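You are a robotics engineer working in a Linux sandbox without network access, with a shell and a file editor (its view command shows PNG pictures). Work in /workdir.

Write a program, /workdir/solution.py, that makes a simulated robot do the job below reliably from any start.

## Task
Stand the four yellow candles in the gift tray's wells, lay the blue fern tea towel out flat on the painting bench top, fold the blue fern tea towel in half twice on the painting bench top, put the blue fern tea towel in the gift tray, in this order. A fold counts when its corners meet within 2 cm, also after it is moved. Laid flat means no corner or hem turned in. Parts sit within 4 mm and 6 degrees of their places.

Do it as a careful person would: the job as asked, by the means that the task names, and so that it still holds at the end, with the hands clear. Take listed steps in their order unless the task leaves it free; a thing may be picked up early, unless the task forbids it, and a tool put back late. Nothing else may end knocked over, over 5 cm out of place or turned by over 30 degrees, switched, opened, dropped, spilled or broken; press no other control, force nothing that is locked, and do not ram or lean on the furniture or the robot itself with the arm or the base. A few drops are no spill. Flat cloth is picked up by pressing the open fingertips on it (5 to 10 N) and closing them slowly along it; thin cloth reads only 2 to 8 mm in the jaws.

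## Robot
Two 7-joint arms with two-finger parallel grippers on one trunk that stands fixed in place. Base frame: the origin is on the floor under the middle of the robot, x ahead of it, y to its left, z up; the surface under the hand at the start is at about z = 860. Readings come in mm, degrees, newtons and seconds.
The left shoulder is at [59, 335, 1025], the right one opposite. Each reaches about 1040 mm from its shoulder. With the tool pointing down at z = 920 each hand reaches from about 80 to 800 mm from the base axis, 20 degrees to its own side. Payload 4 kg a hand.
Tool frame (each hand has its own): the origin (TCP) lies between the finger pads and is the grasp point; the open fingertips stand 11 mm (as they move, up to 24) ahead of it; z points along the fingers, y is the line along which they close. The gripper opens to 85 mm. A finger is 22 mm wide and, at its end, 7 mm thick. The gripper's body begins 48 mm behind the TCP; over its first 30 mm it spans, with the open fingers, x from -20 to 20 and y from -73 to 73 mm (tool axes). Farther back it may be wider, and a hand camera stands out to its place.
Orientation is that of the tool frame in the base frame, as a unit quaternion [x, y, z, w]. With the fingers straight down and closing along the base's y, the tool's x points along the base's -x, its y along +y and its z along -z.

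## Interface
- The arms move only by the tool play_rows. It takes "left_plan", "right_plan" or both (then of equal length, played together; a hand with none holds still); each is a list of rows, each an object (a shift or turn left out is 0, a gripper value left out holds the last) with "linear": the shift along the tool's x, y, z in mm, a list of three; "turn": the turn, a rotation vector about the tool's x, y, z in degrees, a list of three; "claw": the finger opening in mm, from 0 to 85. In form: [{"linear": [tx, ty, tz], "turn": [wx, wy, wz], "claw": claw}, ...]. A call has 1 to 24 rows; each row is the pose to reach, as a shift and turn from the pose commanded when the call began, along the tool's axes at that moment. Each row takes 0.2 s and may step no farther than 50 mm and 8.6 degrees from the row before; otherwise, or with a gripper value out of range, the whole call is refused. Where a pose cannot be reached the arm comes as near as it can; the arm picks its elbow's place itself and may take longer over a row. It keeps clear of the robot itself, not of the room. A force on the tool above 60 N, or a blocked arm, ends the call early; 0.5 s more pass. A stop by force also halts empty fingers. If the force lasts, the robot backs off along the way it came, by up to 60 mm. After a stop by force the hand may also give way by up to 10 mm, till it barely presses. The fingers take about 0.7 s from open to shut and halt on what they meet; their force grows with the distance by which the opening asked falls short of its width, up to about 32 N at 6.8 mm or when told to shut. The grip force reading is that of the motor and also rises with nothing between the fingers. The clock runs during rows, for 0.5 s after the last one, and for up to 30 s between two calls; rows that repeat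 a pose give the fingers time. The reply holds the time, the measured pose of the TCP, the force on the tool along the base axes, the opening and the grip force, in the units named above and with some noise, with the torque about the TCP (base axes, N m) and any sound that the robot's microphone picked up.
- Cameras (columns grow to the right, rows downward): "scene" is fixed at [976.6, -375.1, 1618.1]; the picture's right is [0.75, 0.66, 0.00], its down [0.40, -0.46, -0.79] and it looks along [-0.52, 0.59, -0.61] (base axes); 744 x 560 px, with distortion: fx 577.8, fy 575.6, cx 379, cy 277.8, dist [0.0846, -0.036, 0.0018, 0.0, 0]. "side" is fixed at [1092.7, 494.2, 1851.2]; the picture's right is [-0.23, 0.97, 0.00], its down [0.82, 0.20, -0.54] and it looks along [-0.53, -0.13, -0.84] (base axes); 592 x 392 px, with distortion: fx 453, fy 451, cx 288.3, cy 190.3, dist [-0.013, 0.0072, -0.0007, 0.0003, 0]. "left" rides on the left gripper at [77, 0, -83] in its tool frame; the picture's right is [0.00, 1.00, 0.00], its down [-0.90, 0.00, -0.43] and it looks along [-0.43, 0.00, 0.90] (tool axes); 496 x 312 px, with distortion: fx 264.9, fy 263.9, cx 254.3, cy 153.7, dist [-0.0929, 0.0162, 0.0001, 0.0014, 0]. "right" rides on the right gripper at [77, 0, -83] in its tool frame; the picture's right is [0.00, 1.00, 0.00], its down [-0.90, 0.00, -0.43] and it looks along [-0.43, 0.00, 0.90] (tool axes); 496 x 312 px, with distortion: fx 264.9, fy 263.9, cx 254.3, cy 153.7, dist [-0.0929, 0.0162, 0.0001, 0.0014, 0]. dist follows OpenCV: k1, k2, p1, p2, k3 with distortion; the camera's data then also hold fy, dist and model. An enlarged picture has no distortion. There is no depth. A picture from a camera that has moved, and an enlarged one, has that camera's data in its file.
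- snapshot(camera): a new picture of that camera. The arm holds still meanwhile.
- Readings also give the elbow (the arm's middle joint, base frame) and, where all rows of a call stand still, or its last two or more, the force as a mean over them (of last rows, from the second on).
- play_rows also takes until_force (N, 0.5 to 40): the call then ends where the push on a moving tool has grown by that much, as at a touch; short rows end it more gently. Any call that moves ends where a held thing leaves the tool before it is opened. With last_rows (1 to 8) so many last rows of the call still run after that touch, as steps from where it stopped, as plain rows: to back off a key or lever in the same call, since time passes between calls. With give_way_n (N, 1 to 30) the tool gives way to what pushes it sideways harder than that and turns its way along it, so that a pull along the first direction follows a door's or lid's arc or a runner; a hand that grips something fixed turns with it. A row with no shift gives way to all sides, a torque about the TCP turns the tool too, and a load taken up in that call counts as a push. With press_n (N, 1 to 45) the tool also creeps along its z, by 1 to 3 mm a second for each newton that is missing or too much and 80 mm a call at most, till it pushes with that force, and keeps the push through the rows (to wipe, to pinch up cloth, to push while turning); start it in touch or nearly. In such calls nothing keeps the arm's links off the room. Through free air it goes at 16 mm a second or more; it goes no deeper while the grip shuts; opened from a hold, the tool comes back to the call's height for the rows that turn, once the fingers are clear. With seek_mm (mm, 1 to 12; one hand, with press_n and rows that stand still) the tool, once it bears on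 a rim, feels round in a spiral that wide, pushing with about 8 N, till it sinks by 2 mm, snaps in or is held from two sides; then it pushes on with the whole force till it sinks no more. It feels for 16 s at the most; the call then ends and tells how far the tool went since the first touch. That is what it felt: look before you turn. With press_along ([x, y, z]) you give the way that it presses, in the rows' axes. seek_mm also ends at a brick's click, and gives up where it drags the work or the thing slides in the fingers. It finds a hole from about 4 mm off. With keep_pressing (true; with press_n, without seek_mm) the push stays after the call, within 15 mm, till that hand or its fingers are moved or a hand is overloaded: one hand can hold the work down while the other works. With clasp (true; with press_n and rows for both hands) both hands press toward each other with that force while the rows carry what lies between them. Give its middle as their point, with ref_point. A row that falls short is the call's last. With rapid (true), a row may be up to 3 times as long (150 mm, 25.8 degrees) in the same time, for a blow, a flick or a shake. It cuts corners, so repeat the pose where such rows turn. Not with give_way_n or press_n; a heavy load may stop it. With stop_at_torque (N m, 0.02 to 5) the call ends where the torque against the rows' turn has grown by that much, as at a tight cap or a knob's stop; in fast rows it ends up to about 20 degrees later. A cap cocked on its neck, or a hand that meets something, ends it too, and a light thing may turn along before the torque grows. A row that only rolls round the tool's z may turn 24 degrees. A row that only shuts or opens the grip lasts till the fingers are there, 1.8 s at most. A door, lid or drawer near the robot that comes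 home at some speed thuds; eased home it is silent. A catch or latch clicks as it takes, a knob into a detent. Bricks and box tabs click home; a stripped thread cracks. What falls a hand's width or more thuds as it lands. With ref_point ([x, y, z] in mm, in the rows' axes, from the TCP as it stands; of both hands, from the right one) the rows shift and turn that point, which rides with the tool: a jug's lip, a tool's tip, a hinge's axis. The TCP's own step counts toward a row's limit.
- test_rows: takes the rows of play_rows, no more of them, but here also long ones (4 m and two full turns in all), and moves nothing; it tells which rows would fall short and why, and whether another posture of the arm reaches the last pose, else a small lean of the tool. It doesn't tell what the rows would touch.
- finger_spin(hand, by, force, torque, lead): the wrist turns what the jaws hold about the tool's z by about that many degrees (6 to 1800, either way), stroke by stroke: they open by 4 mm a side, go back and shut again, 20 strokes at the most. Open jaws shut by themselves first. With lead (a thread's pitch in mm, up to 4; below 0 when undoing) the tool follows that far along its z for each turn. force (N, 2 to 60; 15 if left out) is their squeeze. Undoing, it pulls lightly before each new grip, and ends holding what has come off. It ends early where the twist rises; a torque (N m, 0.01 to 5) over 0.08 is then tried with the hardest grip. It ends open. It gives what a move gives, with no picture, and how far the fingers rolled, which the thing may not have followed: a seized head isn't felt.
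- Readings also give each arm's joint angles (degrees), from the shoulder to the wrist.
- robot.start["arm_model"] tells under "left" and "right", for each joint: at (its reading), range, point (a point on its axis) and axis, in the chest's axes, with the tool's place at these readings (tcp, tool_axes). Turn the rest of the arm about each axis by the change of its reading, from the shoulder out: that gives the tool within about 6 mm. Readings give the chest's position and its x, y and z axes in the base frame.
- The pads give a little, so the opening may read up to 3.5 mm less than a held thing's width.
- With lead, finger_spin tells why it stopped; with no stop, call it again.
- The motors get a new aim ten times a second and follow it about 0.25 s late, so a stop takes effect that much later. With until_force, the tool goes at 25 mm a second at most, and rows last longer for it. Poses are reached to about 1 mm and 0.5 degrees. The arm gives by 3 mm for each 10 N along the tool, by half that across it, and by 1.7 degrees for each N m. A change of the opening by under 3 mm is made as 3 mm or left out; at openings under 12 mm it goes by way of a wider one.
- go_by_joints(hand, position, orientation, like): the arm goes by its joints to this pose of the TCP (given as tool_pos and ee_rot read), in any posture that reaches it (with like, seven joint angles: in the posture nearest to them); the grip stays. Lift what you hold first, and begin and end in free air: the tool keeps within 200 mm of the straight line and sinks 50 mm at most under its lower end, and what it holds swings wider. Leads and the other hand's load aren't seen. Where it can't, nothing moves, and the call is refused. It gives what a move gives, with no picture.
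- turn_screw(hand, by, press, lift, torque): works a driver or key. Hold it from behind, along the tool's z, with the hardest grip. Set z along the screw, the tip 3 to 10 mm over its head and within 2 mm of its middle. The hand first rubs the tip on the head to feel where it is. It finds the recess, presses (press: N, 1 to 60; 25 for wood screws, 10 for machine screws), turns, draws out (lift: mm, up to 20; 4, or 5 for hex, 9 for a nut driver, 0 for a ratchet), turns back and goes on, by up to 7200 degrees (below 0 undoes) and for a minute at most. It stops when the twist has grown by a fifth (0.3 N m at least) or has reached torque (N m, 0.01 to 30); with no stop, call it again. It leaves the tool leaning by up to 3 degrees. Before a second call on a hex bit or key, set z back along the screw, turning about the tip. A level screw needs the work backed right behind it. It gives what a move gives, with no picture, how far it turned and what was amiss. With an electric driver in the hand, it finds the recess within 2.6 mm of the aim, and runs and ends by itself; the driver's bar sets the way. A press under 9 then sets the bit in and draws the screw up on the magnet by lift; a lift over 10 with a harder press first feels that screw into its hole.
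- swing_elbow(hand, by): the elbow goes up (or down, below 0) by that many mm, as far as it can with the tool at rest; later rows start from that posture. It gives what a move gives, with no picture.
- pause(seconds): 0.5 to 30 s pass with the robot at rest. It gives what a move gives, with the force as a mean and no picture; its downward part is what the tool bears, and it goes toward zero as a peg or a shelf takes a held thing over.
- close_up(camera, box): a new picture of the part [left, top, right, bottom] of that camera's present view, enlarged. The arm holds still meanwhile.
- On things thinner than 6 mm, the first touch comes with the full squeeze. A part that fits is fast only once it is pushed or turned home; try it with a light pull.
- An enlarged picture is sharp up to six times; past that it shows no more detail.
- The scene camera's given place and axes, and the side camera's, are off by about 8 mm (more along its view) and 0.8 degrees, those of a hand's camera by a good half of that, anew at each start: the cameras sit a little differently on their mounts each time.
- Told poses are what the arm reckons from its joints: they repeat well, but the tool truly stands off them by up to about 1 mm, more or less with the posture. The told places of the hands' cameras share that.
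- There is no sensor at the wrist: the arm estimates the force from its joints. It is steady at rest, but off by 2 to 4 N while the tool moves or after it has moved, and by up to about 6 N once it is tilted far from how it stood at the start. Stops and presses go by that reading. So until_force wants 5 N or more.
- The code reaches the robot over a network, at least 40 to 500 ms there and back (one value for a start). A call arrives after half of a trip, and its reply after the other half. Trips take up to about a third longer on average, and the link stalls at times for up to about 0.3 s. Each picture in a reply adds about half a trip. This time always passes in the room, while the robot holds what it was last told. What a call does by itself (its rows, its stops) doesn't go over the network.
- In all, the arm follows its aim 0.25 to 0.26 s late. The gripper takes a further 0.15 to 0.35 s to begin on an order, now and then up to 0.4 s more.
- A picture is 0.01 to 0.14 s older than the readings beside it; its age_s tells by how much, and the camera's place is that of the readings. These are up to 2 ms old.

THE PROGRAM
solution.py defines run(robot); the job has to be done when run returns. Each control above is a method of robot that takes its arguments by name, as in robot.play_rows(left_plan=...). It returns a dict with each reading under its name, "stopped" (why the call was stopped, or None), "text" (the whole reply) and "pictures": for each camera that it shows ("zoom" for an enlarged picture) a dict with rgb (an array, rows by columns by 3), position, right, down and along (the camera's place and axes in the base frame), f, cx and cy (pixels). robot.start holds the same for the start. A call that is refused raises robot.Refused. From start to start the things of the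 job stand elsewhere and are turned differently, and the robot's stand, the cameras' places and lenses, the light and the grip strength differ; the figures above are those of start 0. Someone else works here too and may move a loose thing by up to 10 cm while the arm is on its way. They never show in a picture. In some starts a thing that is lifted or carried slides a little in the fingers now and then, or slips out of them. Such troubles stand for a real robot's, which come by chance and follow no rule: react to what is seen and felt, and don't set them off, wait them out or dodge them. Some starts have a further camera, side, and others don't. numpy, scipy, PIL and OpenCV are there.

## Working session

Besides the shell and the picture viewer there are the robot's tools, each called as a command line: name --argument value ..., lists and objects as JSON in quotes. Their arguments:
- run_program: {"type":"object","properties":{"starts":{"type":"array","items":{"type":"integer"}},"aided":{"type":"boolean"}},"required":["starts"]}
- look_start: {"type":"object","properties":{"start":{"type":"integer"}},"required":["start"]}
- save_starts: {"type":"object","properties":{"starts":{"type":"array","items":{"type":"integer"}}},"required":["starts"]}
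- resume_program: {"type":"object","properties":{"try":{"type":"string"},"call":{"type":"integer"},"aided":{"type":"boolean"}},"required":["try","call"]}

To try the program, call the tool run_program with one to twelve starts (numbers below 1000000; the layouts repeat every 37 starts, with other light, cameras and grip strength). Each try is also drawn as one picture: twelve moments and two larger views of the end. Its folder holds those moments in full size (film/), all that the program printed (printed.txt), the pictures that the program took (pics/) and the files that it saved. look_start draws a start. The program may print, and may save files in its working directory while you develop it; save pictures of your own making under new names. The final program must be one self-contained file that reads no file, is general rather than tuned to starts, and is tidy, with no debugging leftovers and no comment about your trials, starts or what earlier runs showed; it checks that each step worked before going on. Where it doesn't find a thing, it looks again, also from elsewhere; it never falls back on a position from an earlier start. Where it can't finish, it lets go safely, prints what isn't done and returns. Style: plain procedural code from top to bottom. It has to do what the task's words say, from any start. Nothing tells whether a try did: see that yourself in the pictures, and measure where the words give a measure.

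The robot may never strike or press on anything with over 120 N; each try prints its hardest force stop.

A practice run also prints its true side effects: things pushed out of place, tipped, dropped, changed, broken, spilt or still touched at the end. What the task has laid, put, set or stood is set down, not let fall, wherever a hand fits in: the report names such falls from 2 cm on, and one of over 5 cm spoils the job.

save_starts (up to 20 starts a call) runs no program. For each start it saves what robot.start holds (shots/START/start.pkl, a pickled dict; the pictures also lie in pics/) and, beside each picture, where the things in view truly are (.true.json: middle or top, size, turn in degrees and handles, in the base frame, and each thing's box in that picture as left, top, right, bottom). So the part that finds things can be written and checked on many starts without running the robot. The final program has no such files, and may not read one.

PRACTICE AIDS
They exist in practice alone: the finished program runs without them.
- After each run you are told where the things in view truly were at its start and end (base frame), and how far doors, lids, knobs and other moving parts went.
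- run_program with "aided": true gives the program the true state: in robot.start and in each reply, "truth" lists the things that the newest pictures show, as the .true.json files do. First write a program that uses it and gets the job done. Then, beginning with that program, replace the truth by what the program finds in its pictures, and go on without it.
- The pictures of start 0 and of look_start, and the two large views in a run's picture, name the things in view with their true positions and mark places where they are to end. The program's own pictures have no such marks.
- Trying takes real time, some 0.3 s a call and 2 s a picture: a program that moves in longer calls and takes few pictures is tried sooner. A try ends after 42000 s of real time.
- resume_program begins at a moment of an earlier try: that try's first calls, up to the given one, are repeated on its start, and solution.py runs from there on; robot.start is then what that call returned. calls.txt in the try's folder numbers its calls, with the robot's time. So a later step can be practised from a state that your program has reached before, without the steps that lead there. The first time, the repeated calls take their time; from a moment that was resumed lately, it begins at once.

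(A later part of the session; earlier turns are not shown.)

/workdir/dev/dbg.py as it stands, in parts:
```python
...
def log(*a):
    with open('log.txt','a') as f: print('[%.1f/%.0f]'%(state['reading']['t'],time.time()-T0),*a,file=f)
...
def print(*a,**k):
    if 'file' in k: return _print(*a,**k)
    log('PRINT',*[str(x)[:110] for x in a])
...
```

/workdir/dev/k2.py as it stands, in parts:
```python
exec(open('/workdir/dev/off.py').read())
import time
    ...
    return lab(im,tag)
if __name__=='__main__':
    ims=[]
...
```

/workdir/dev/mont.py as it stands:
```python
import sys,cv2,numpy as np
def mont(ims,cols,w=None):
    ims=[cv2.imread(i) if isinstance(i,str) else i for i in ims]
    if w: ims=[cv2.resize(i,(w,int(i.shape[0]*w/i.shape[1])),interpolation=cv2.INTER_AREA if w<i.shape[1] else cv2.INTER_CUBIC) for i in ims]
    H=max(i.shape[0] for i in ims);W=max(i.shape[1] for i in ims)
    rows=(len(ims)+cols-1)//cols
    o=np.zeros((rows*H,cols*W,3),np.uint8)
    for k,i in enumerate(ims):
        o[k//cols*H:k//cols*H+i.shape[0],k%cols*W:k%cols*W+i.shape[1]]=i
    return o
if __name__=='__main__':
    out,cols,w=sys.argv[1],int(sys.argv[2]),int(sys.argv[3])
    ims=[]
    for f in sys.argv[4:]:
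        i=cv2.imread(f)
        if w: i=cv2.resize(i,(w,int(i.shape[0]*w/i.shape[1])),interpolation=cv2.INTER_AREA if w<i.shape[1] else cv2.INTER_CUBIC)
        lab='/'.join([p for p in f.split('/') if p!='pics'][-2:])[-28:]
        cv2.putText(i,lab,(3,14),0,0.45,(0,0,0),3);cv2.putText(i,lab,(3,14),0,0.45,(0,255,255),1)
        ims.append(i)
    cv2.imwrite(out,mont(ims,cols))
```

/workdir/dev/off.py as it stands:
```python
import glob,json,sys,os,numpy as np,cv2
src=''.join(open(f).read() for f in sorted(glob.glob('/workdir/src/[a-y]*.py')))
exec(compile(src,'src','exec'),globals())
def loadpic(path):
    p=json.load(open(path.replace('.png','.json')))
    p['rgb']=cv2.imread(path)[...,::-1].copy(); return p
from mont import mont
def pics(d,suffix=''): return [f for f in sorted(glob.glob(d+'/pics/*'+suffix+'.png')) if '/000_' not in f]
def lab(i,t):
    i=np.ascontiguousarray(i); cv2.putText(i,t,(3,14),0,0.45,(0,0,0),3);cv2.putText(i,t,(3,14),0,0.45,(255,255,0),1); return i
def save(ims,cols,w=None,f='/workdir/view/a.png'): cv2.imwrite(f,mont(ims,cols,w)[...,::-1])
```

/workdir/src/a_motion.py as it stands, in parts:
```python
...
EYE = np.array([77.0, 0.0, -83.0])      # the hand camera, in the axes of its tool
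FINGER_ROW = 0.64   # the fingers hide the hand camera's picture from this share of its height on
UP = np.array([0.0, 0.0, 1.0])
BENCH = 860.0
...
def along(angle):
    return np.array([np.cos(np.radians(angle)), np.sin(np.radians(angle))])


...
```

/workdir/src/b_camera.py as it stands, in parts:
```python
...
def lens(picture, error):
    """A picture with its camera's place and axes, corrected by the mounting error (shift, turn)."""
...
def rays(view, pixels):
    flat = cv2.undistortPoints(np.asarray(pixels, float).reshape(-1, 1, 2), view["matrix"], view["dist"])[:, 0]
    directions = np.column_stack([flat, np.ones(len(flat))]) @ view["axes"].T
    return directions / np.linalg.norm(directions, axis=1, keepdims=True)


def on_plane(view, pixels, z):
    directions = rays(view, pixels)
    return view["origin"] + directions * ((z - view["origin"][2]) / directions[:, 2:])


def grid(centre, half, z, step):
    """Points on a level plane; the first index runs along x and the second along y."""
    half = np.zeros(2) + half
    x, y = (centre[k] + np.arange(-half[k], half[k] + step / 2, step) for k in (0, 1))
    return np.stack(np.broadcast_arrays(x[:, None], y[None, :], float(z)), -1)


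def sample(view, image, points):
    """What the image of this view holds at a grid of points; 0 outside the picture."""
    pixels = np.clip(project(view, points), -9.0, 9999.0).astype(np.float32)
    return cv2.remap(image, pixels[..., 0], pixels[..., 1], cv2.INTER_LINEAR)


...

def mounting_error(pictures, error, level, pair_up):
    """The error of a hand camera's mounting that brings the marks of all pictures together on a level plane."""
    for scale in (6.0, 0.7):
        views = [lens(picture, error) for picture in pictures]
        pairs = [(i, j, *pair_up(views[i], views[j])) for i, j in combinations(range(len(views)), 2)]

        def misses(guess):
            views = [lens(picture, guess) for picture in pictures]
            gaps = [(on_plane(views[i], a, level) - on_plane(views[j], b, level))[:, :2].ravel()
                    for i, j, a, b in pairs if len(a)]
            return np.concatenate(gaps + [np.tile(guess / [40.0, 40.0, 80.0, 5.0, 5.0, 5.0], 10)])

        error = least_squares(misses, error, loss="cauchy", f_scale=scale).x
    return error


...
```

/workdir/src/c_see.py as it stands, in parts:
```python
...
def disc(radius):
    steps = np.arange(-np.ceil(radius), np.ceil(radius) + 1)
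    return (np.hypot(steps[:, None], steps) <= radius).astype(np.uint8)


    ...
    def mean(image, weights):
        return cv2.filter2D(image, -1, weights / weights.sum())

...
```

```bash
cd /workdir; cat > dev/lg.sh <<'E'
#!/bin/sh
# compact log view: lg.sh run_dir [pattern]
grep -vE "${2:-^$}" $1/log.txt | sed -E 's/^\[([0-9]+)\.[0-9]\/[0-9]+\]/\1/; s/\.0([],) ])/\1/g; s/, /,/g' | cut -c1-${3:-170}
E
chmod +x dev/lg.sh; dev/lg.sh runs/013_start11 "mv False|flat_corners|^\S+ +\|"; for s in 21 34; do echo == $s; dev/lg.sh runs/013_start$s "mv False|flat_corners|long_hem|corners" | head -24; done
```

```text
0 VAR (0,4,6,9) 0.0
21 mounting_error -> [3.9,3.8,8,-0.1,-0.3,-0]
23 find_edge -> 355.51
23 room [505.5,-18] {np.float64(1): np.float64(147),np.float64(-1): np.float64(-260)}
27 SEE area 0.325 [([444,-174],0.98),([480,-409],0.49),([612,-291],0.42),([401,-398],0.29),([527,-335],0.23),([518,-194],0.21)]
27 corners [[419,-406,866],[500,-359,861],[611,-290,881],[441,-179,861]] open 0.34 top 907.0
27 long_hem -> None
38 pinch (,{left:([448.7,-188.9],78.57)}) {} -> None
43 let_go -> None
54 SEE area 0.841 [([445,-280],1),([495,143],1),([677,-7],1),([343,-187],0.53)]
54 corners [[327,-124,769],[442,-289,862],[683,-6,861],[497,151,862]] open 0.91 top 870.0
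54 long_hem -> {left:([661.6,-12.3],50.03,39.97),right:([447.4,-264.4],-128.76,38.76)}
67 pinch (,{left:([661.6,-12.3],50.03),right:([447.4,-264.4],-128.76)}) {} -> None
73   mv True | l [455.2,153.3,1127.5] F[-0.2,-3.3,0.8] gap 2.4 gf 39.8 | r [455.1,-189.4,1127.6] F[-0.3,1,0.4] gap 2.9 gf 39.4
80 let_go -> None
85 SEE area 0.910 [([399,157],1),([400,-204],1),([626,167],0.98),([638,-196],0.77)]
85 corners [[396,-211,861],[642,-205,862],[629,167,861],[395,164,861]] open 0.97 top 877.0
85 long_hem -> {left:([406.9,143.4],90.26,-0.26),right:([406.6,-189.6],-85.82,-4.18)}
96 pinch (,{left:([406.9,143.4],90.26),right:([406.6,-189.6],-85.82)}) {} -> None
101   mv True | l [455.6,153.4,1127.6] F[0.7,-3.7,0.9] gap 2.4 gf 40.1 | r [455.5,-188.2,1127.3] F[-0.4,1.3,0.4] gap 2.4 gf 39.3
108 let_go -> None
114 SEE area 0.926 [([400,167],1),([406,-196],1),([644,-197],1),([635,171],0.98)]
114 corners [[645,-201,877],[403,-202,863],[398,171,870],[636,175,877]] open 0.97 top 877.0
114 long_hem -> {left:([406.8,152.7],86.91,3.09),right:([414.3,-181.6],-89.63,-0.37)}
124 pinch (,{left:([406.8,152.7],86.91),right:([414.3,-181.6],-89.63)}) {} -> None
129   mv True | l [454.9,152.9,1128.8] F[0.5,-4.8,1.2] gap 1.7 gf 40.1 | r [455.5,-189.4,1126.2] F[-1.1,2.2,-1] gap 1.9 gf 39.8
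136 let_go -> None
141 SEE area 0.931 [([384,150],1),([401,-215],1),([630,160],1),([641,-200],1)]
141 corners [[396,-222,861],[643,-203,876],[636,165,861],[381,157,861]] open 0.99 top 876.0
141 long_hem -> {left:([392.6,136.6],91.26,-1.26),right:([408.2,-200],-85.13,-4.87)}
152 pinch (,{left:([392.6,136.6],91.26),right:([408.2,-200],-85.13)}) {} -> None
157   mv True | l [454.8,153,1128.1] F[-0.5,-3.8,-0.4] gap 2.4 gf 39.8 | r [455.7,-189.1,1127.8] F[-0.1,1.4,-1.5] gap 2.4 gf 39.5
165 let_go -> None
171 SEE area 0.920 [([399,163],1),([401,-195],1),([636,-202],1),([636,165],0.98)]
171 corners [[637,-207,877],[397,-202,863],[396,169,861],[636,169,877]] open 0.98 top 877.0
171 PRINT enough
== 21
0 VAR (4,0,6,9) 5.0
21 mounting_error -> [-1.3,-48,313,0,-0.4,-0.1]
24 find_edge -> 458.00
24 room [608,0] {np.float64(1): np.float64(232.5),np.float64(-1): np.float64(-260)}
43 PRINT the towel was not found again
== 34
0 VAR (0,4,6,9) 5.0
16 mounting_error -> [-1.6,-39.7,270.7,0.2,0.2,0]
17 find_edge -> 482.48
17 room [632.5,-69.6] {np.float64(1): np.float64(147),np.float64(-1): np.float64(-260)}
24 SEE area 0.055 [([544,-247],0.35),([542,-332],0.27),([627,-298],0.22)]
33 PRINT Spreading the towel again: the cloth was missed
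43 SEE area 0.061 [([544,-244],0.51),([633,-282],0.25),([585,-336],0.22),([542,-315],0.22)]
52 PRINT Spreading the towel again: the cloth was missed
63 SEE area 0.061 [([540,-243],0.42),([622,-268],0.24),([540,-311],0.22)]
71 PRINT Spreading the towel again: the cloth was missed
82 SEE area 0.061 [([540,-247],0.51),([627,-268],0.25),([538,-316],0.21),([584,-337],0.21)]
91 PRINT Spreading the towel again: the cloth was missed
101 SEE area 0.058 [([541,-251],0.46),([626,-260],0.25),([583,-336],0.24)]
110 PRINT Spreading the towel again: the cloth was missed
120 SEE area 0.060 [([537,-253],0.49),([624,-255],0.25),([613,-298],0.24),([583,-340],0.23)]
120 PRINT enough
```

```bash
cd /workdir; for s in 11 13 17 21 24 31 32 34; do echo $s $(tail -1 runs/013_start$s/log.txt | cut -c1-14) $(stat -c %y runs/013_start$s/log.txt | cut -c12-19) $(grep mounting runs/013_start$s/log.txt | cut -d'>' -f2) $(grep find_edge runs/013_start$s/log.txt | cut -d'>' -f2); done; for s in 13 17 24 31 32; do echo == $s; dev/lg.sh runs/013_start$s "mv False|flat_corners|long_hem|^\S+ +\||let_go|room|mounting|find_edge" 135; done
```

```text
11 [171.6/1403] P 07:59:52 [3.9, 3.8, 8.0, -0.1, -0.3, -0.0] 355.51
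13 [171.6/1802] P 08:06:37 [-1.8, -3.5, 40.9, -0.1, 0.3, 0.0] 412.38
17 [159.9/1242] P 07:58:27 [-0.3, -3.4, -0.9, 0.3, -0.3, -0.0] 349.48
21 [43.6/131] PRI 07:39:56 [-1.3, -48.0, 313.0, 0.0, -0.4, -0.1] 458.00
24 [162.1/1720] P 08:05:12 [4.5, -6.3, 44.6, -0.1, -0.1, 0.3] 414.18
31 [191.1/1845] P 08:07:16 [7.8, -8.3, 26.4, -0.5, -0.7, -0.1] 310.73
32 [144.0/1308] P 07:58:21 [4.2, 3.5, 12.5, -0.6, -0.7, -0.1] 404.65
34 [120.7/728] PR 07:48:41 [-1.6, -39.7, 270.7, 0.2, 0.2, 0.0] 482.48
== 13
0 VAR (4,0,6,9) 0.0
26 SEE area 0.281 [([577,-500],0.49),([569,-337],0.37),([509,-544],0.24),([639,-382],0.22)]
26 corners [[451,-536,861],[580,-509,861],[700,-405,873],[531,-373,862]] open 0.34 top 909.0
38 pinch (,{right:([660.4,-406.8],6.98)}) {} -> None
49 SEE area 0.572 [([549,-359],1),([672,-273],0.96),([559,47],0.5),([525,1],0.35),([450,-109],0.21)]
49 corners [[548,-389,864],[671,-255,861],[560,60,864],[505,-155,864]] open 0.71 top 890.0
60 pinch (,{left:([560,13.1],63.41),right:([648.9,-265],-19.98)}) {} -> None
64   mv True | l [513.2,18.5,1124.9] F[-1,-0.4,0.1] gap 3.9 gf 37.8 | r [513.8,-274.4,1127.7] F[1.5,3.8,0.5] gap 4.5 gf 37.6
75 SEE area 0.565 [([489,-7],1),([689,-288],0.75),([684,37],0.26)]
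75 corners [[541,-289,861],[673,-257,861],[696,57,865],[481,8,861]] open 0.69 top 884.0
88 pinch (,{left:([506,-24.2],-44.45),right:([668.5,-274.8],-33.66)}) {} -> None
95   mv True | l [511.6,50.6,1127.6] F[-0.1,-0.5,-0.4] gap 2.1 gf 37.6 | r [512.8,-308.6,1127.2] F[-0.3,4.8,0.7] gap 3.6 gf 10.3
108 SEE area 0.436 [([552,-257],0.99),([495,-54],0.98),([648,50],0.93),([701,-317],0.84),([671,-6],0.21)]
108 corners [[551,-269,861],[671,-283,861],[487,-43,862],[656,69,865]] open 0.54 top 893.0
121 pinch (,{left:([658.8,28.4],-62.97),right:([575.1,-248.7],19.43)}) {} -> None
125   mv True | l [512.6,18.2,1125.3] F[0.1,-0.8,0.7] gap 3.9 gf 38 | r [511.9,-275.5,1126.3] F[0.3,3.8,0.1] gap 2.4 gf 7.7
137 SEE area 0.668 [([516,55],1),([484,-276],0.89),([678,-288],0.85)]
137 corners [[665,-303,875],[476,-290,861],[512,78,862],[674,52,888]] open 0.81 top 891.0
151 pinch (,{left:([530.4,35.2],-55.07),right:([502.5,-259.4],-137.99)}) {} -> None
171 SEE area 0.227 [([685,98],0.82),([426,12],0.56),([466,-26],0.35),([625,-15],0.32)]
171 corners [[634,0,861],[411,31,862],[663,128,880],[501,73,877]] open 0.28 top 897.0
171 PRINT enough
== 17
0 VAR (0,4,6,9) 5.0
27 SEE area 0.286 [([613,-288],0.92),([503,-407],0.48),([433,-409],0.43),([406,-222],0.41),([516,-217],0.24),([614,-251],0.24)]
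27 corners [[382,-388,863],[506,-340,861],[607,-287,866],[476,-215,861]] open 0.28 top 919.0
38 pinch (,{right:([605.6,-274],-92.71)}) {} -> None
51 SEE area 0.508 [([465,-269],1),([492,113],0.93),([379,10],0.28),([595,-139],0.25),([526,107],0.25),([544,-233],0.24)]
51 corners [[462,-269,862],[577,-136,861],[526,105,868],[426,-12,861]] open 0.51 top 910.0
61 pinch (,{right:([467,-252.6],-66.64)}) {} -> None
73 SEE area 0.658 [([502,-309],0.98),([510,97],0.98),([584,-230],0.71),([541,75],0.31)]
73 corners [[497,-310,863],[579,-138,861],[542,71,867],[418,-15,861]] open 0.65 top 900.0
84 pinch (,{left:([514.5,81.6],-43.08),right:([573.1,-217.6],-77.77)}) {} -> None
91   mv True | l [449,155.4,1126.6] F[-1.2,-3.1,-1] gap 1.9 gf 30 | r [449.5,-209.9,1127.9] F[-0.4,2.1,-1.4] gap 1.9 gf 29.8
104 SEE area 0.873 [([390,100],1),([498,-260],1),([630,176],1),([637,-211],0.98)]
104 corners [[493,-259,861],[640,-133,861],[630,173,861],[391,100,861]] open 0.86 top 890.0
115 PRINT Spreading the towel again: the cloth was missed
127 SEE area 0.603 [([374,96],1),([553,-159],1),([619,147],1),([489,-84],0.28)]
127 corners [[490,24,870],[551,-159,861],[619,144,861],[375,98,861]] open 0.6 top 897.0
138 pinch (,{left:([614.2,131.4],103.45),right:([561.9,-145.2],27.42)}) {} -> None
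145   mv True | l [449.4,146.2,1128.2] F[-0.5,-2.5,-0.4] gap 1.6 gf 30 | r [449.7,-199.2,1127.9] F[-0.2,3.3,-0.6] gap 1.9 gf 29.9
159 SEE area 0.968 [([370,139],1),([394,-236],1),([619,150],1),([624,-212],0.99)]
159 corners [[391,-236,861],[623,-208,861],[616,144,874],[372,140,861]] open 0.95 top 874.0
159 PRINT enough
== 24
0 VAR (4,0,6,9) 0.0
24 SEE area 0.255 [([551,-416],0.52),([657,-298],0.43),([483,-423],0.4),([466,-307],0.3),([661,-271],0.22)]
24 corners [[481,-452,866],[566,-389,861],[671,-320,867],[471,-259,867]] open 0.31 top 911.0
37 pinch (,{right:([642.4,-277.4],5.38)}) {} -> None
48 SEE area 0.524 [([538,-258],0.97),([666,-195],0.73),([682,-111],0.25),([606,98],0.23)]
48 corners [[541,-288,863],[683,-124,861],[611,106,868],[447,-81,866]] open 0.65 top 891.0
61 pinch (,{left:([588,79.8],45.14),right:([645.2,-181.6],-32.24)}) {} -> None
67   mv True | l [514.1,80,1127.1] F[-1.4,-3.7,0.1] gap 3.7 gf 4.6 | r [514.6,-203.7,1126.7] F[0.1,4.5,1] gap 1.9 gf 23.5
78 SEE area 0.560 [([570,-267],0.99),([481,13],0.84),([686,-228],0.56),([681,101],0.34),([704,-1],0.23)]
78 corners [[576,-290,863],[626,-189,871],[676,120,873],[495,-18,863]] open 0.69 top 897.0
93 pinch (,{left:([504.6,8.2],-12.15),right:([579.4,-244.4],-111.52)}) {} -> None
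99   mv True | l [515,89.6,1126.2] F[-1.8,-2.8,-0.2] gap 2.2 gf 23.9 | r [512.9,-214.2,1126.2] F[0.3,4.4,0.6] gap 1.9 gf 23.8
113 SEE area 0.403 [([597,72],0.98),([555,-217],0.44),([623,-207],0.23)]
113 corners [[623,-219,871],[582,-230,861],[599,86,864],[649,69,867]] open 0.49 top 898.0
126 pinch (,{right:([591.9,48.2],78.29)}) {} -> None
139 SEE area 0.171 [([603,-135],0.28),([665,-227],0.22)]
139 corners [[628,-289,872],[595,-301,861],[583,-357,861],[587,-196,892]] open 0.22 top 914.0
153 pinch (,{right:([599.1,-160],87.49)}) {} -> None
162 SEE area 0.197 [([590,-104],0.31),([553,101],0.21)]
162 corners [[643,-40,870],[592,-94,863],[595,-113,870],[556,56,891]] open 0.25 top 918.0
162 PRINT enough
== 31
0 VAR (0,4,6,9) 0.0
36 SEE area 0.240 [([337,-34],0.97),([345,92],0.95),([442,-41],0.38),([396,-47],0.31),([522,102],0.29),([547,63],0.25)]
36 corners [[327,-41,861],[464,10,861],[540,64,934],[337,95,861]] open 0.27 top 934.0
50 pinch (,{left:([359.8,85.2],-54.61)}) {} -> None
68 SEE area 0.490 [([432,86],1),([446,409],0.94),([274,254],0.92)]
68 corners [[263,256,848],[432,74,869],[556,228,868],[449,418,861]] open 0.55 top 912.0
81 pinch (,{left:([446.3,392.8],59.65),right:([432.1,102],58.65)}) {} -> None
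90   mv True | l [410.4,266.1,1129.7] F[-1.7,-4,-0.8] gap 2.5 gf 21.4 | r [410,-155.8,1129.4] F[-1.3,2.4,1.7] gap 2 gf 20.7
103 SEE area 0.469 [([435,115],1),([390,-47],0.98),([619,165],0.98),([559,-178],0.67),([569,-131],0.22),([505,-160],0.21)]
103 corners [[385,-56,862],[574,-191,866],[434,118,861],[581,166,861]] open 0.54 top 891.0
113 pinch (,{left:([612.3,150.1],93.94),right:([558.9,-161.9],-119.01)}) {} -> None
120   mv True | l [410.4,257,1129.1] F[-1.2,-4.7,0.2] gap 2.8 gf 20.8 | r [410.1,-147.1,1128.8] F[1.4,2.2,1.4] gap 2.8 gf 20.8
132 SEE area 0.347 [([447,-89],0.97),([602,156],0.91),([583,-179],0.81),([511,152],0.75),([549,175],0.51),([536,73],0.26)]
132 corners [[447,-102,862],[598,-197,861],[524,129,861],[514,156,867]] open 0.4 top 904.0
145 pinch (,{left:([592.4,143.1],85.16),right:([580.6,-163.3],-111.15)}) {} -> None
151   mv True | l [410.7,227.9,1128.6] F[0.1,-3.6,-0.3] gap 2.8 gf 21 | r [410.3,-116.1,1127.9] F[0.8,1.8,0.2] gap 3.6 gf 3.7
164 SEE area 0.673 [([594,225],1),([378,-86],0.98),([458,258],0.92),([598,-127],0.72)]
164 corners [[372,-98,862],[610,-140,861],[514,203,861],[458,266,872]] open 0.76 top 881.0
174 pinch (,{left:([461,242.3],71.96),right:([388.7,-73.3],-100.85)}) {} -> None
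179   mv True | l [410,221.6,1127.4] F[-1.1,-3.5,0.8] gap 2.5 gf 20.8 | r [410,-111,1127.7] F[-0.9,2.9,1.8] gap 2.5 gf 20.9
191 SEE area 0.860 [([361,-125],1),([360,222],1),([592,-126],1),([597,223],0.98)]
191 corners [[598,-137,876],[357,-134,877],[354,233,861],[608,230,861]] open 0.98 top 877.0
191 PRINT enough
== 32
0 VAR (4,0,6,9) 0.0
23 SEE area 0.230 [([467,-230],0.67),([548,-382],0.54),([638,-299],0.52),([569,-355],0.28),([526,-189],0.2),([561,-212],0.2)]
23 corners [[464,-372,863],[582,-339,861],[641,-303,870],[527,-194,864]] open 0.24 top 917.0
35 pinch (,{right:([491.3,-230],-0.26)}) {} -> None
46 SEE area 0.450 [([522,-124],1),([423,-69],0.96),([583,192],0.83)]
46 corners [[420,-74,862],[522,-129,863],[561,32,877],[584,181,861]] open 0.48 top 907.0
60 pinch (,{right:([519,-99.7],-81.78)}) {} -> None
70 SEE area 0.676 [([604,90],0.97),([378,-142],0.38),([482,-221],0.24),([538,-261],0.23)]
70 corners [[365,-145,828],[539,-266,861],[579,-118,863],[607,96,861]] open 0.72 top 899.0
80 pinch (,{left:([584.9,74.7],39.15)}) {} -> None
94 SEE area 0.769 [([550,-222],0.96),([589,190],0.87),([634,124],0.32),([625,148],0.31),([376,-72],0.3)]
94 corners [[363,-76,826],[552,-229,862],[582,-2,866],[604,168,861]] open 0.8 top 891.0
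107 pinch (,{right:([546.3,-198],-80.27)}) {} -> None
117 SEE area 0.786 [([579,139],1),([561,-293],0.99),([374,-148],0.64),([633,77],0.33),([643,48],0.29)]
117 corners [[364,-154,839],[564,-299,864],[593,-75,867],[580,146,861]] open 0.83 top 893.0
131 PRINT Spreading the towel again: the cloth was missed
144 SEE area 0.204 [([533,46],0.9),([557,-179],0.88),([616,-46],0.35),([588,29],0.31)]
144 corners [[533,50,866],[558,-180,861],[608,-124,876],[502,-103,861]] open 0.22 top 928.0
144 PRINT enough
```

```bash
cd /workdir; cat > dev/seq.py <<'E'
# seq.py run_dir... : plan views of every towel look with true corners (digits) and next pinch points
exec(open('/workdir/dev/off.py').read())
import re,ast
def looks(d):
    L=open(d+'/log.txt').read().split('\n'); out=[]
    for l in L:
        if ' SEE ' in l: out.append({'t':l[1:l.index('.')],'pinch':[],'note':''})
        elif out and ' corners ' in l and 'Q' not in out[-1]:
            out[-1]['Q']=ast.literal_eval(l[l.index('[[' ):l.index(']]')+2]); out[-1]['open']=l.split('open ')[1].split()[0]
        elif out and ' pinch ' in l:
            out[-1]['pinch']+=[(h,float(x),float(y),float(a)) for h,x,y,a in re.findall(r'(left|right):\(\[([-\d.]+), ([-\d.]+)\],([-\d.]+)',l)]
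        elif out and 'PRINT' in l: out[-1]['note']+=l.split(':')[-1][:24]
    return out
def plan(f,k,half=(200,260),step=1.7,err=np.zeros(6)):
    v=lens(loadpic(f),err); H,W=v['rgb'].shape[:2]
    c=on_plane(v,[[W/2,H/2]],BENCH)[0]; P=grid(c,half,BENCH+2,step)
    im=np.ascontiguousarray(sample(v,v['rgb'],P)[::-1,::-1]); H,W=im.shape[:2]
    px=lambda p:(int(W-1-(p[1]-P[0,0,1])/step),int(H-1-(p[0]-P[0,0,0])/step))
    for i,q in enumerate(k.get('Q',[])): cv2.putText(im,str(i),tuple(np.add(px(q),(-4,4)).tolist()),0,0.45,(255,60,60),2)
    for h,x,y,a in k['pinch']:
        p=np.array([x,y]); cv2.line(im,px(p-20*along(a+90)),px(p+20*along(a+90)),(0,255,0) if h=='left' else (255,0,255),2)
    return lab(im,'%s t%s %s %s'%(f.split('/')[-3][9:],k['t'],k.get('open'),k['note']))
if __name__=='__main__':
    rows=[]; n=int(os.environ.get('N',6)); a=int(os.environ.get('A',0)); step=float(os.environ.get('STEPMM',1.9))
    for d in sys.argv[1:]:
        ks=looks(d); fs=pics(d,'_zoom')[-len(ks):] if not os.path.exists(d+'/zooms.txt') else [d+'/pics/%s_zoom.png'%x for x in open(d+'/zooms.txt').read().split()]
        r=[plan(f,k,step=step) for f,k in list(zip(fs,ks))[a:a+n]]
        rows+=r+[np.zeros((10,10,3),np.uint8)]*(n-len(r))
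    save(rows,n)
E
python3 dev/seq.py runs/013_start{13,17,24,31,32} && echo ok
```

```text
ok
```

View /workdir/view/a.png

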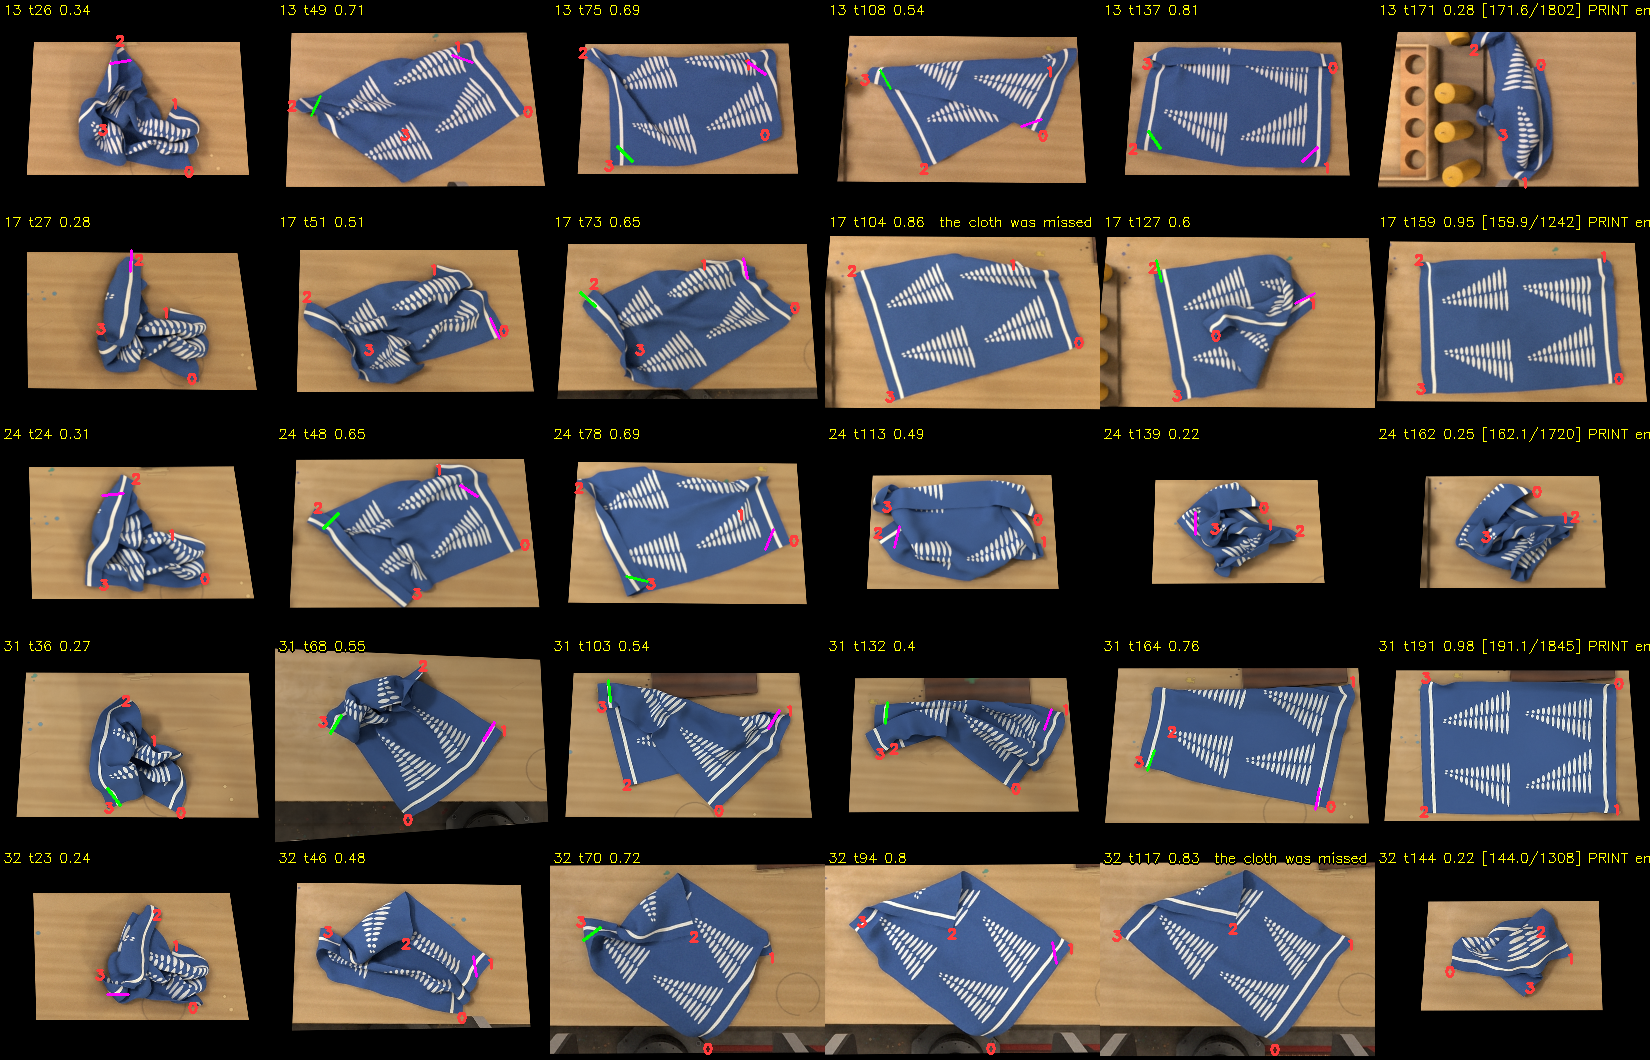

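```bash
cd /workdir; python3 - <<'E'
exec(open('/workdir/dev/off.py').read())
a=cv2.imread('runs/013_start11/film.png'); print(a.shape, sorted(os.listdir('runs/013_start11/film')))
fs=sorted(glob.glob('runs/013_start11/film/*'))
b=cv2.imread(fs[-1]); print(b.shape)
z=[cv2.imread(pics(d,'_zoom')[-1]) for d in ('runs/013_start11','runs/013_start31')]
print(z[0].shape)
c=[cv2.imread(d+'/film.png')[600:,:640] for d in ('runs/013_start11','runs/013_start31')]
cv2.imwrite('view/a.png',mont(z+c,2,700))
E
```

```text
Traceback (most recent call last):
  File "<stdin>", line 1, in <module>
  File "<string>", line 7, in <module>
ModuleNotFoundError: No module named 'mont'
```

View /workdir/view/a.png

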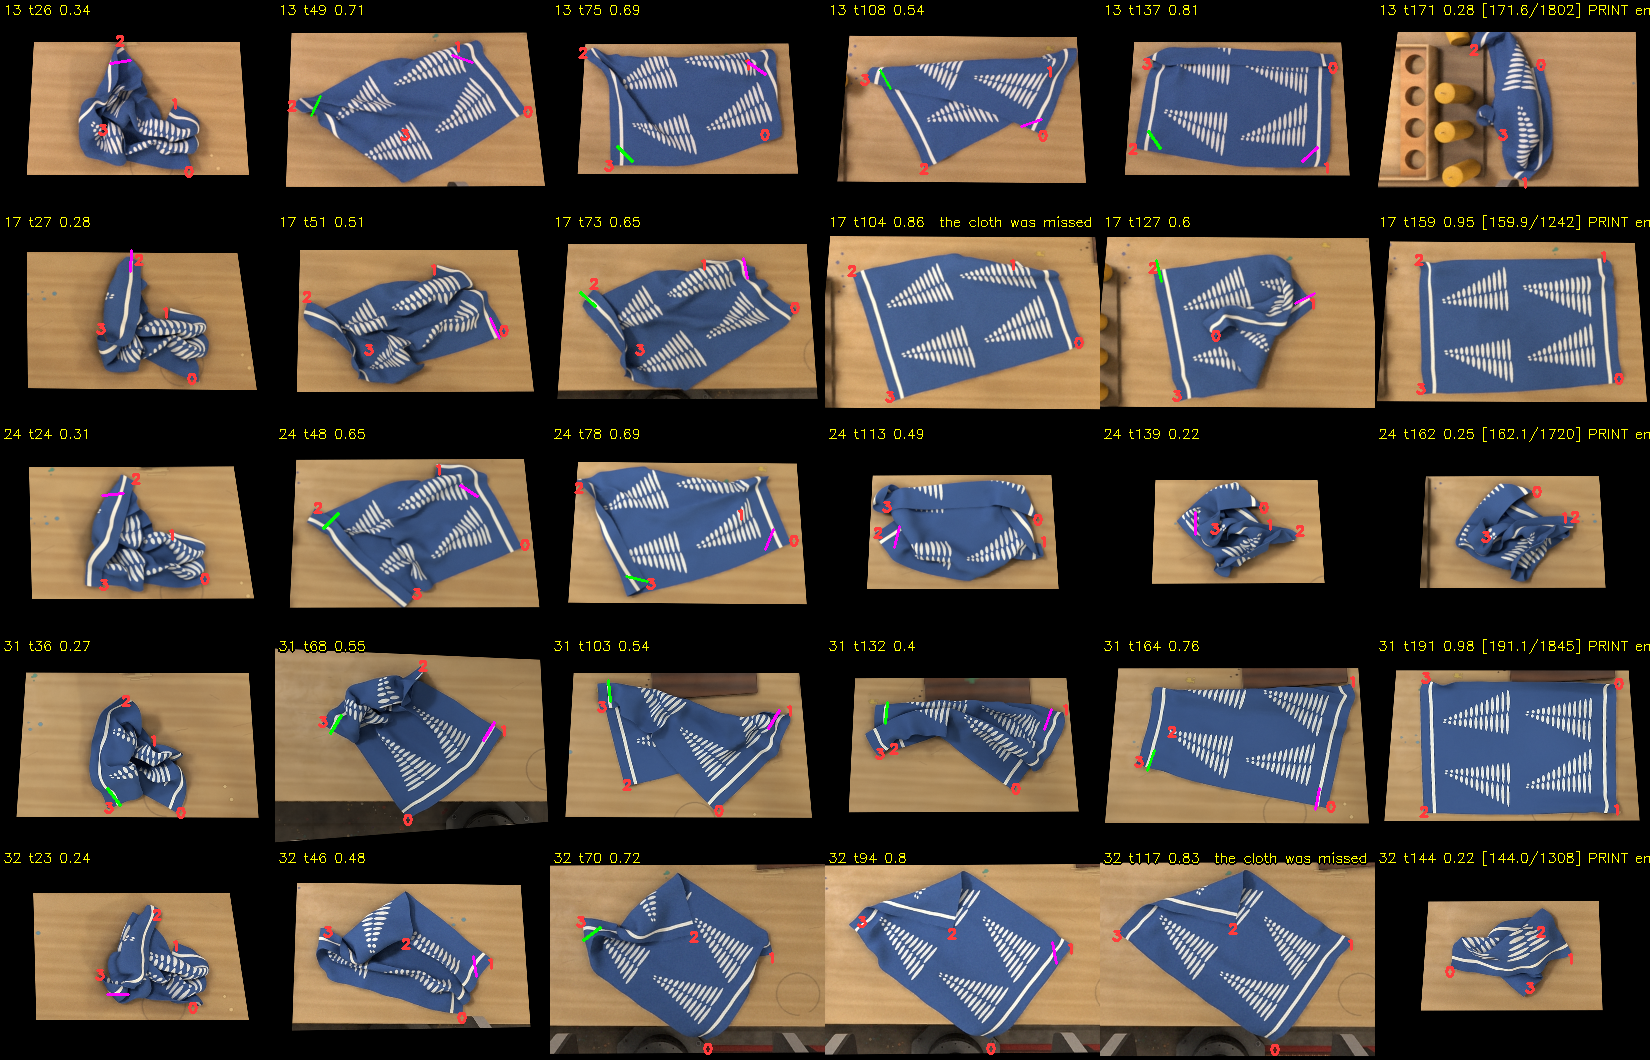

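```bash
cd /workdir; sed -i '1s|^|import sys; sys.path.insert(0,"/workdir/dev")\n|' dev/off.py; python3 - <<'E'
exec(open('/workdir/dev/off.py').read())
z=[cv2.imread(pics(d,'_zoom')[-1]) for d in ('runs/013_start11','runs/013_start31')]
print(z[0].shape)
c=[cv2.imread(d+'/film.png')[600:,:640] for d in ('runs/013_start11','runs/013_start31')]
cv2.imwrite('view/a.png',mont(z+c,2,700))
E
```

```text
(312, 496, 3)
```

View /workdir/view/a.png

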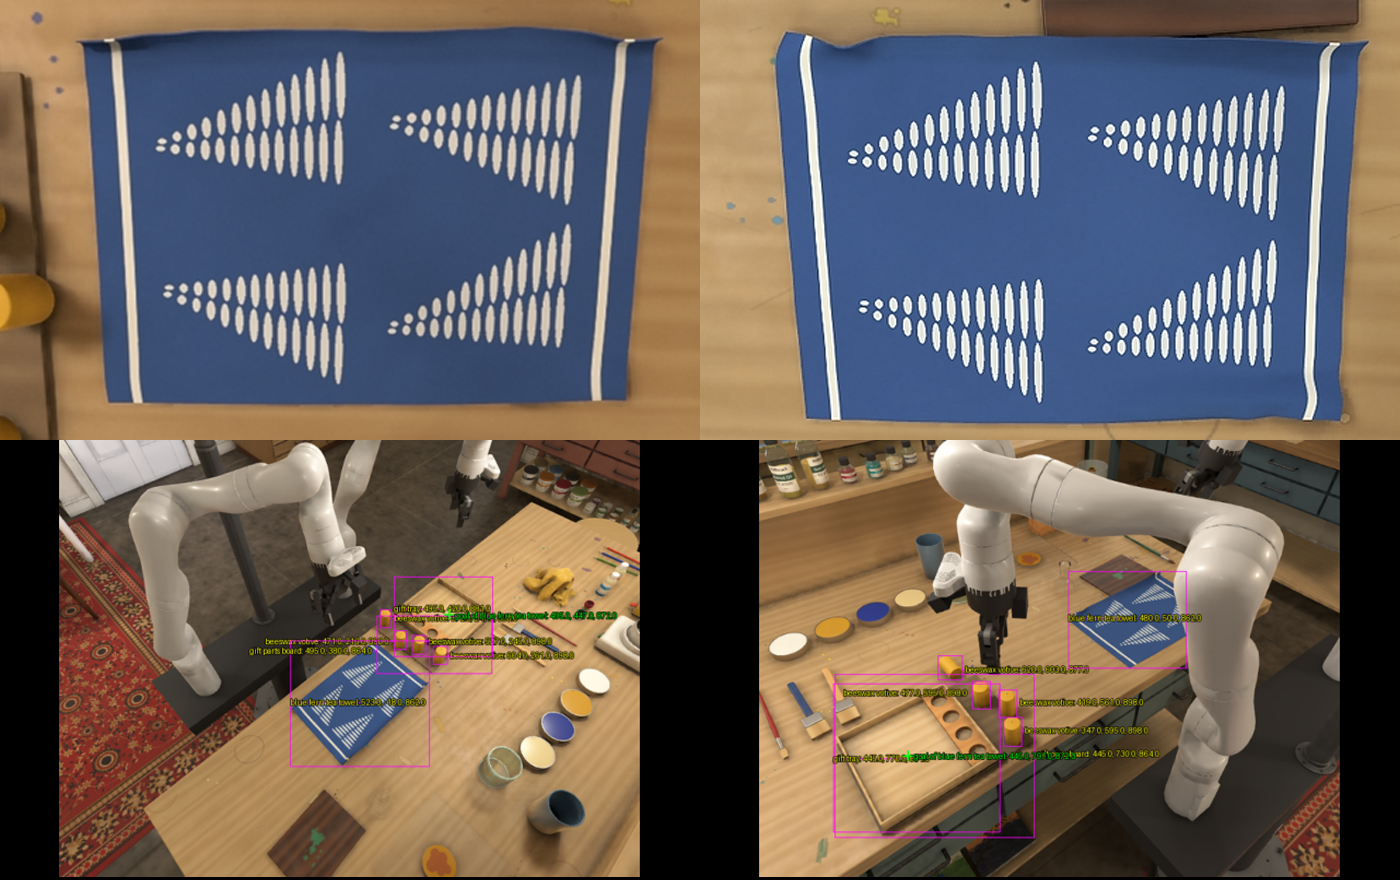

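```bash
cd /workdir
python3 - <<'E'
exec(open('/workdir/dev/off.py').read())
ims=[]
for f in [pics('runs/013_start11','_right')[3],pics('runs/013_start17','_right')[3],pics('runs/013_start31','_right')[3],pics('runs/012_start0','_left')[2]]:
    p=loadpic(f); print(p['rgb'].shape,p['f'],p['cx'],p['cy'])
    ims.append(cv2.resize(p['rgb'][180:260,110:400],None,fx=3,fy=3,interpolation=cv2.INTER_CUBIC))
save(ims,2)
E
```

```text
(312, 496, 3) 264.9 254.3 153.7
(312, 496, 3) 264.9 254.3 153.7
(312, 496, 3) 264.9 254.3 153.7
(312, 496, 3) 264.9 254.3 153.7
```

View /workdir/view/a.png

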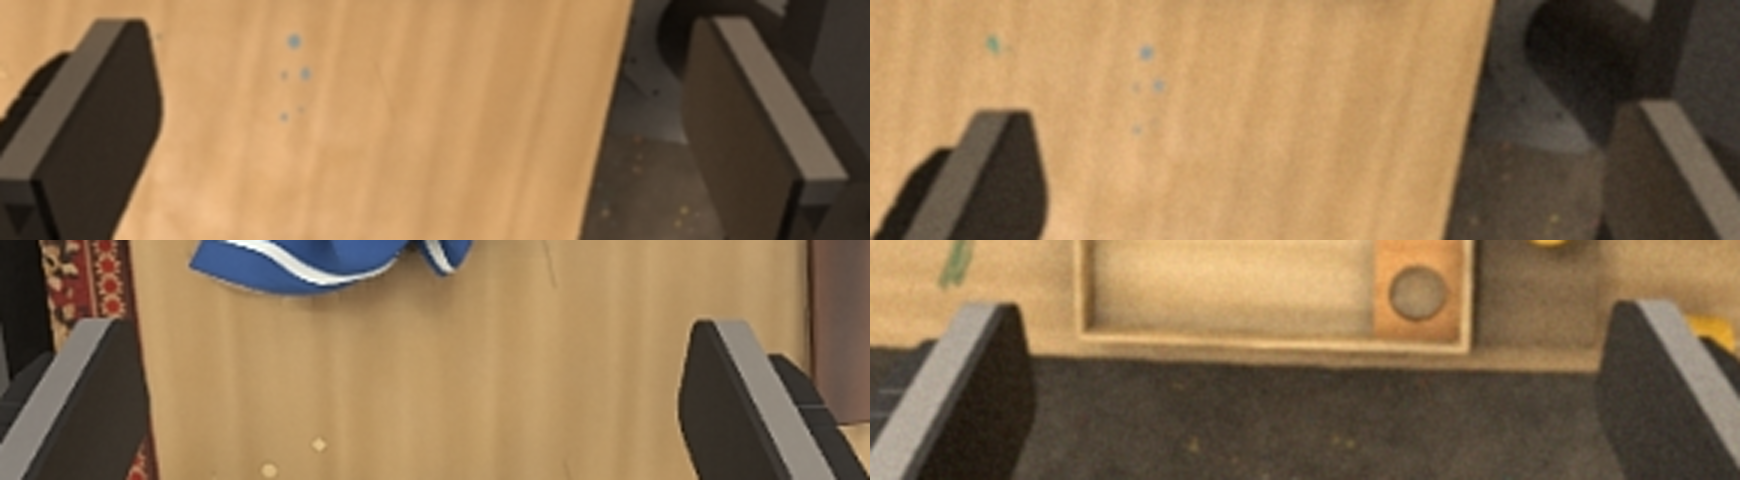

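```bash
cd /workdir; python3 - <<'E'
s=open('src/b_camera.py').read()
a=s.index('def mounting_error'); 
s=s[:a]+'''def fingers_in(pictures):
    """From the open fingers in these pictures: how far forward the camera sits, and the row from which they hide the view."""
    view = lens(pictures[0], np.zeros(6))
    light = np.max([picture["rgb"].max(2) for picture in pictures], axis=0).astype(np.float32)
    rows, columns = light.shape
    light = cv2.resize(light[rows // 2:rows * 5 // 6, columns // 4:columns * 3 // 4], None, fx=4, fy=4)
    dark = cv2.morphologyEx((light < np.percentile(light, [4, 70]).mean()).astype(np.uint8), cv2.MORPH_OPEN, disc(8.0))
    blobs = ndimage.label(dark)[0]
    fingers = [np.argwhere(blobs == np.bincount(side[side > 0], minlength=1).argmax())[:, ::-1] / 4.0 + [columns // 4, rows // 2]
               for side in np.array_split(blobs[-1], 2)]
    tips = rays(view, [fingers[0][fingers[0][:, 0].argmax()], fingers[1][fingers[1][:, 0].argmin()]]) @ view["axes"]
    depth = 85.0 / max(np.diff(tips[:, 0] / tips[:, 2])[0], 0.1)
    return FINGER_DEPTH - depth, min(finger[:, 1].min() for finger in fingers)


'''+s[a:]
open('src/b_camera.py','w').write(s)
s=open('src/a_motion.py').read()
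s=s.replace('FINGER_ROW = 0.64','FINGER_DEPTH = 122.4     # from the hand camera to the open fingertips\' inner corners, along its view\nFINGER_ROW = 0.64')
open('src/a_motion.py','w').write(s)
E
python3 - <<'E'
exec(open('/workdir/dev/off.py').read())
import re
for d in sorted(glob.glob('runs/01[12]_*')):
    l=[x for x in open(d+'/log.txt') if 'mounting_error' in x][0].split('->')[1].strip()
    h='left' if len(pics(d,'_left'))>len(pics(d,'_right')) else 'right'
    fs=pics(d,'_'+h); calls=[x for x in fs]
    P=[loadpic(f) for f in fs[1:5]]
    print(d[5:],h,l,np.round(fingers_in([P[0],P[-1]]),1),np.round(fingers_in(P),1))
for d in sorted(glob.glob('runs/013_*')):
    P=[loadpic(f) for f in pics(d,'_right')[:5]]
    print(d[5:],np.round(fingers_in(P[1:3]),1),np.round(fingers_in(P),1))
E
```

```text
011_start0 left [-1.1, -0.1, 2.1, -0.5, -0.1, 0.4] [-727.6  201. ] [  3.7 200. ]
011_start1 right [4.7, 0.1, -2.1, -0.2, -0.5, 0.1] [-26.7 200. ] [-17.2 201. ]
011_start19 left [-0.38, -0.7, 0.0, 0.02, 0.11, 0.35] [  1.9 203.2] [-11.5 203.2]
011_start2 left [-2.9, -1.4, -4.2, 0.0, 0.7, -0.4] [-63.1 187.2] [-63. 201.]
011_start27 left [1.1, 6.0, -4.4, 0.1, -0.1, 0.2] [ -1.2 189.5] [ -1.2 189.5]
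011_start4 left [2.3, 3.7, 10.2, -0.2, -0.1, -0.3] [  7.8 197.2] [  7.8 197.2]
012_start0 left [-2.9, 1.9, 1.0, -0.2, 0.3, 0.2] [-727.6  201. ] [  2.2 200. ]
012_start1 right [4.0, -2.1, -2.6, -0.6, -0.3, 0.2] [ -9.1 200.8] [ -3.1 200.8]
012_start19 left [2.0, -1.2, 0.5, -0.1, -0.3, 0.3] [ -4.5 203.2] [-10.9 203.5]
012_start27 left [-2.4, 5.4, -3.6, 0.1, 0.5, 0.2] [ -1.2 189.5] [ -1.2 189.5]
013_start11 [ -6.  186.2] [ -5.6 186.2]
013_start13 [ -1.3 193.2] [ -1.3 193. ]
013_start17 [  3.4 214.8] [  3.5 214.8]
013_start21 [ -0.8 188.5] [ -0.5 188.5]
013_start24 [  4.1 197. ] [  4.1 197. ]
013_start31 [-53.3 156. ] [ -3.  206.2]
013_start32 [  1.4 186.2] [  1.5 186.5]
013_start34 [ -0.  201.2] [ -0.  201.5]
```

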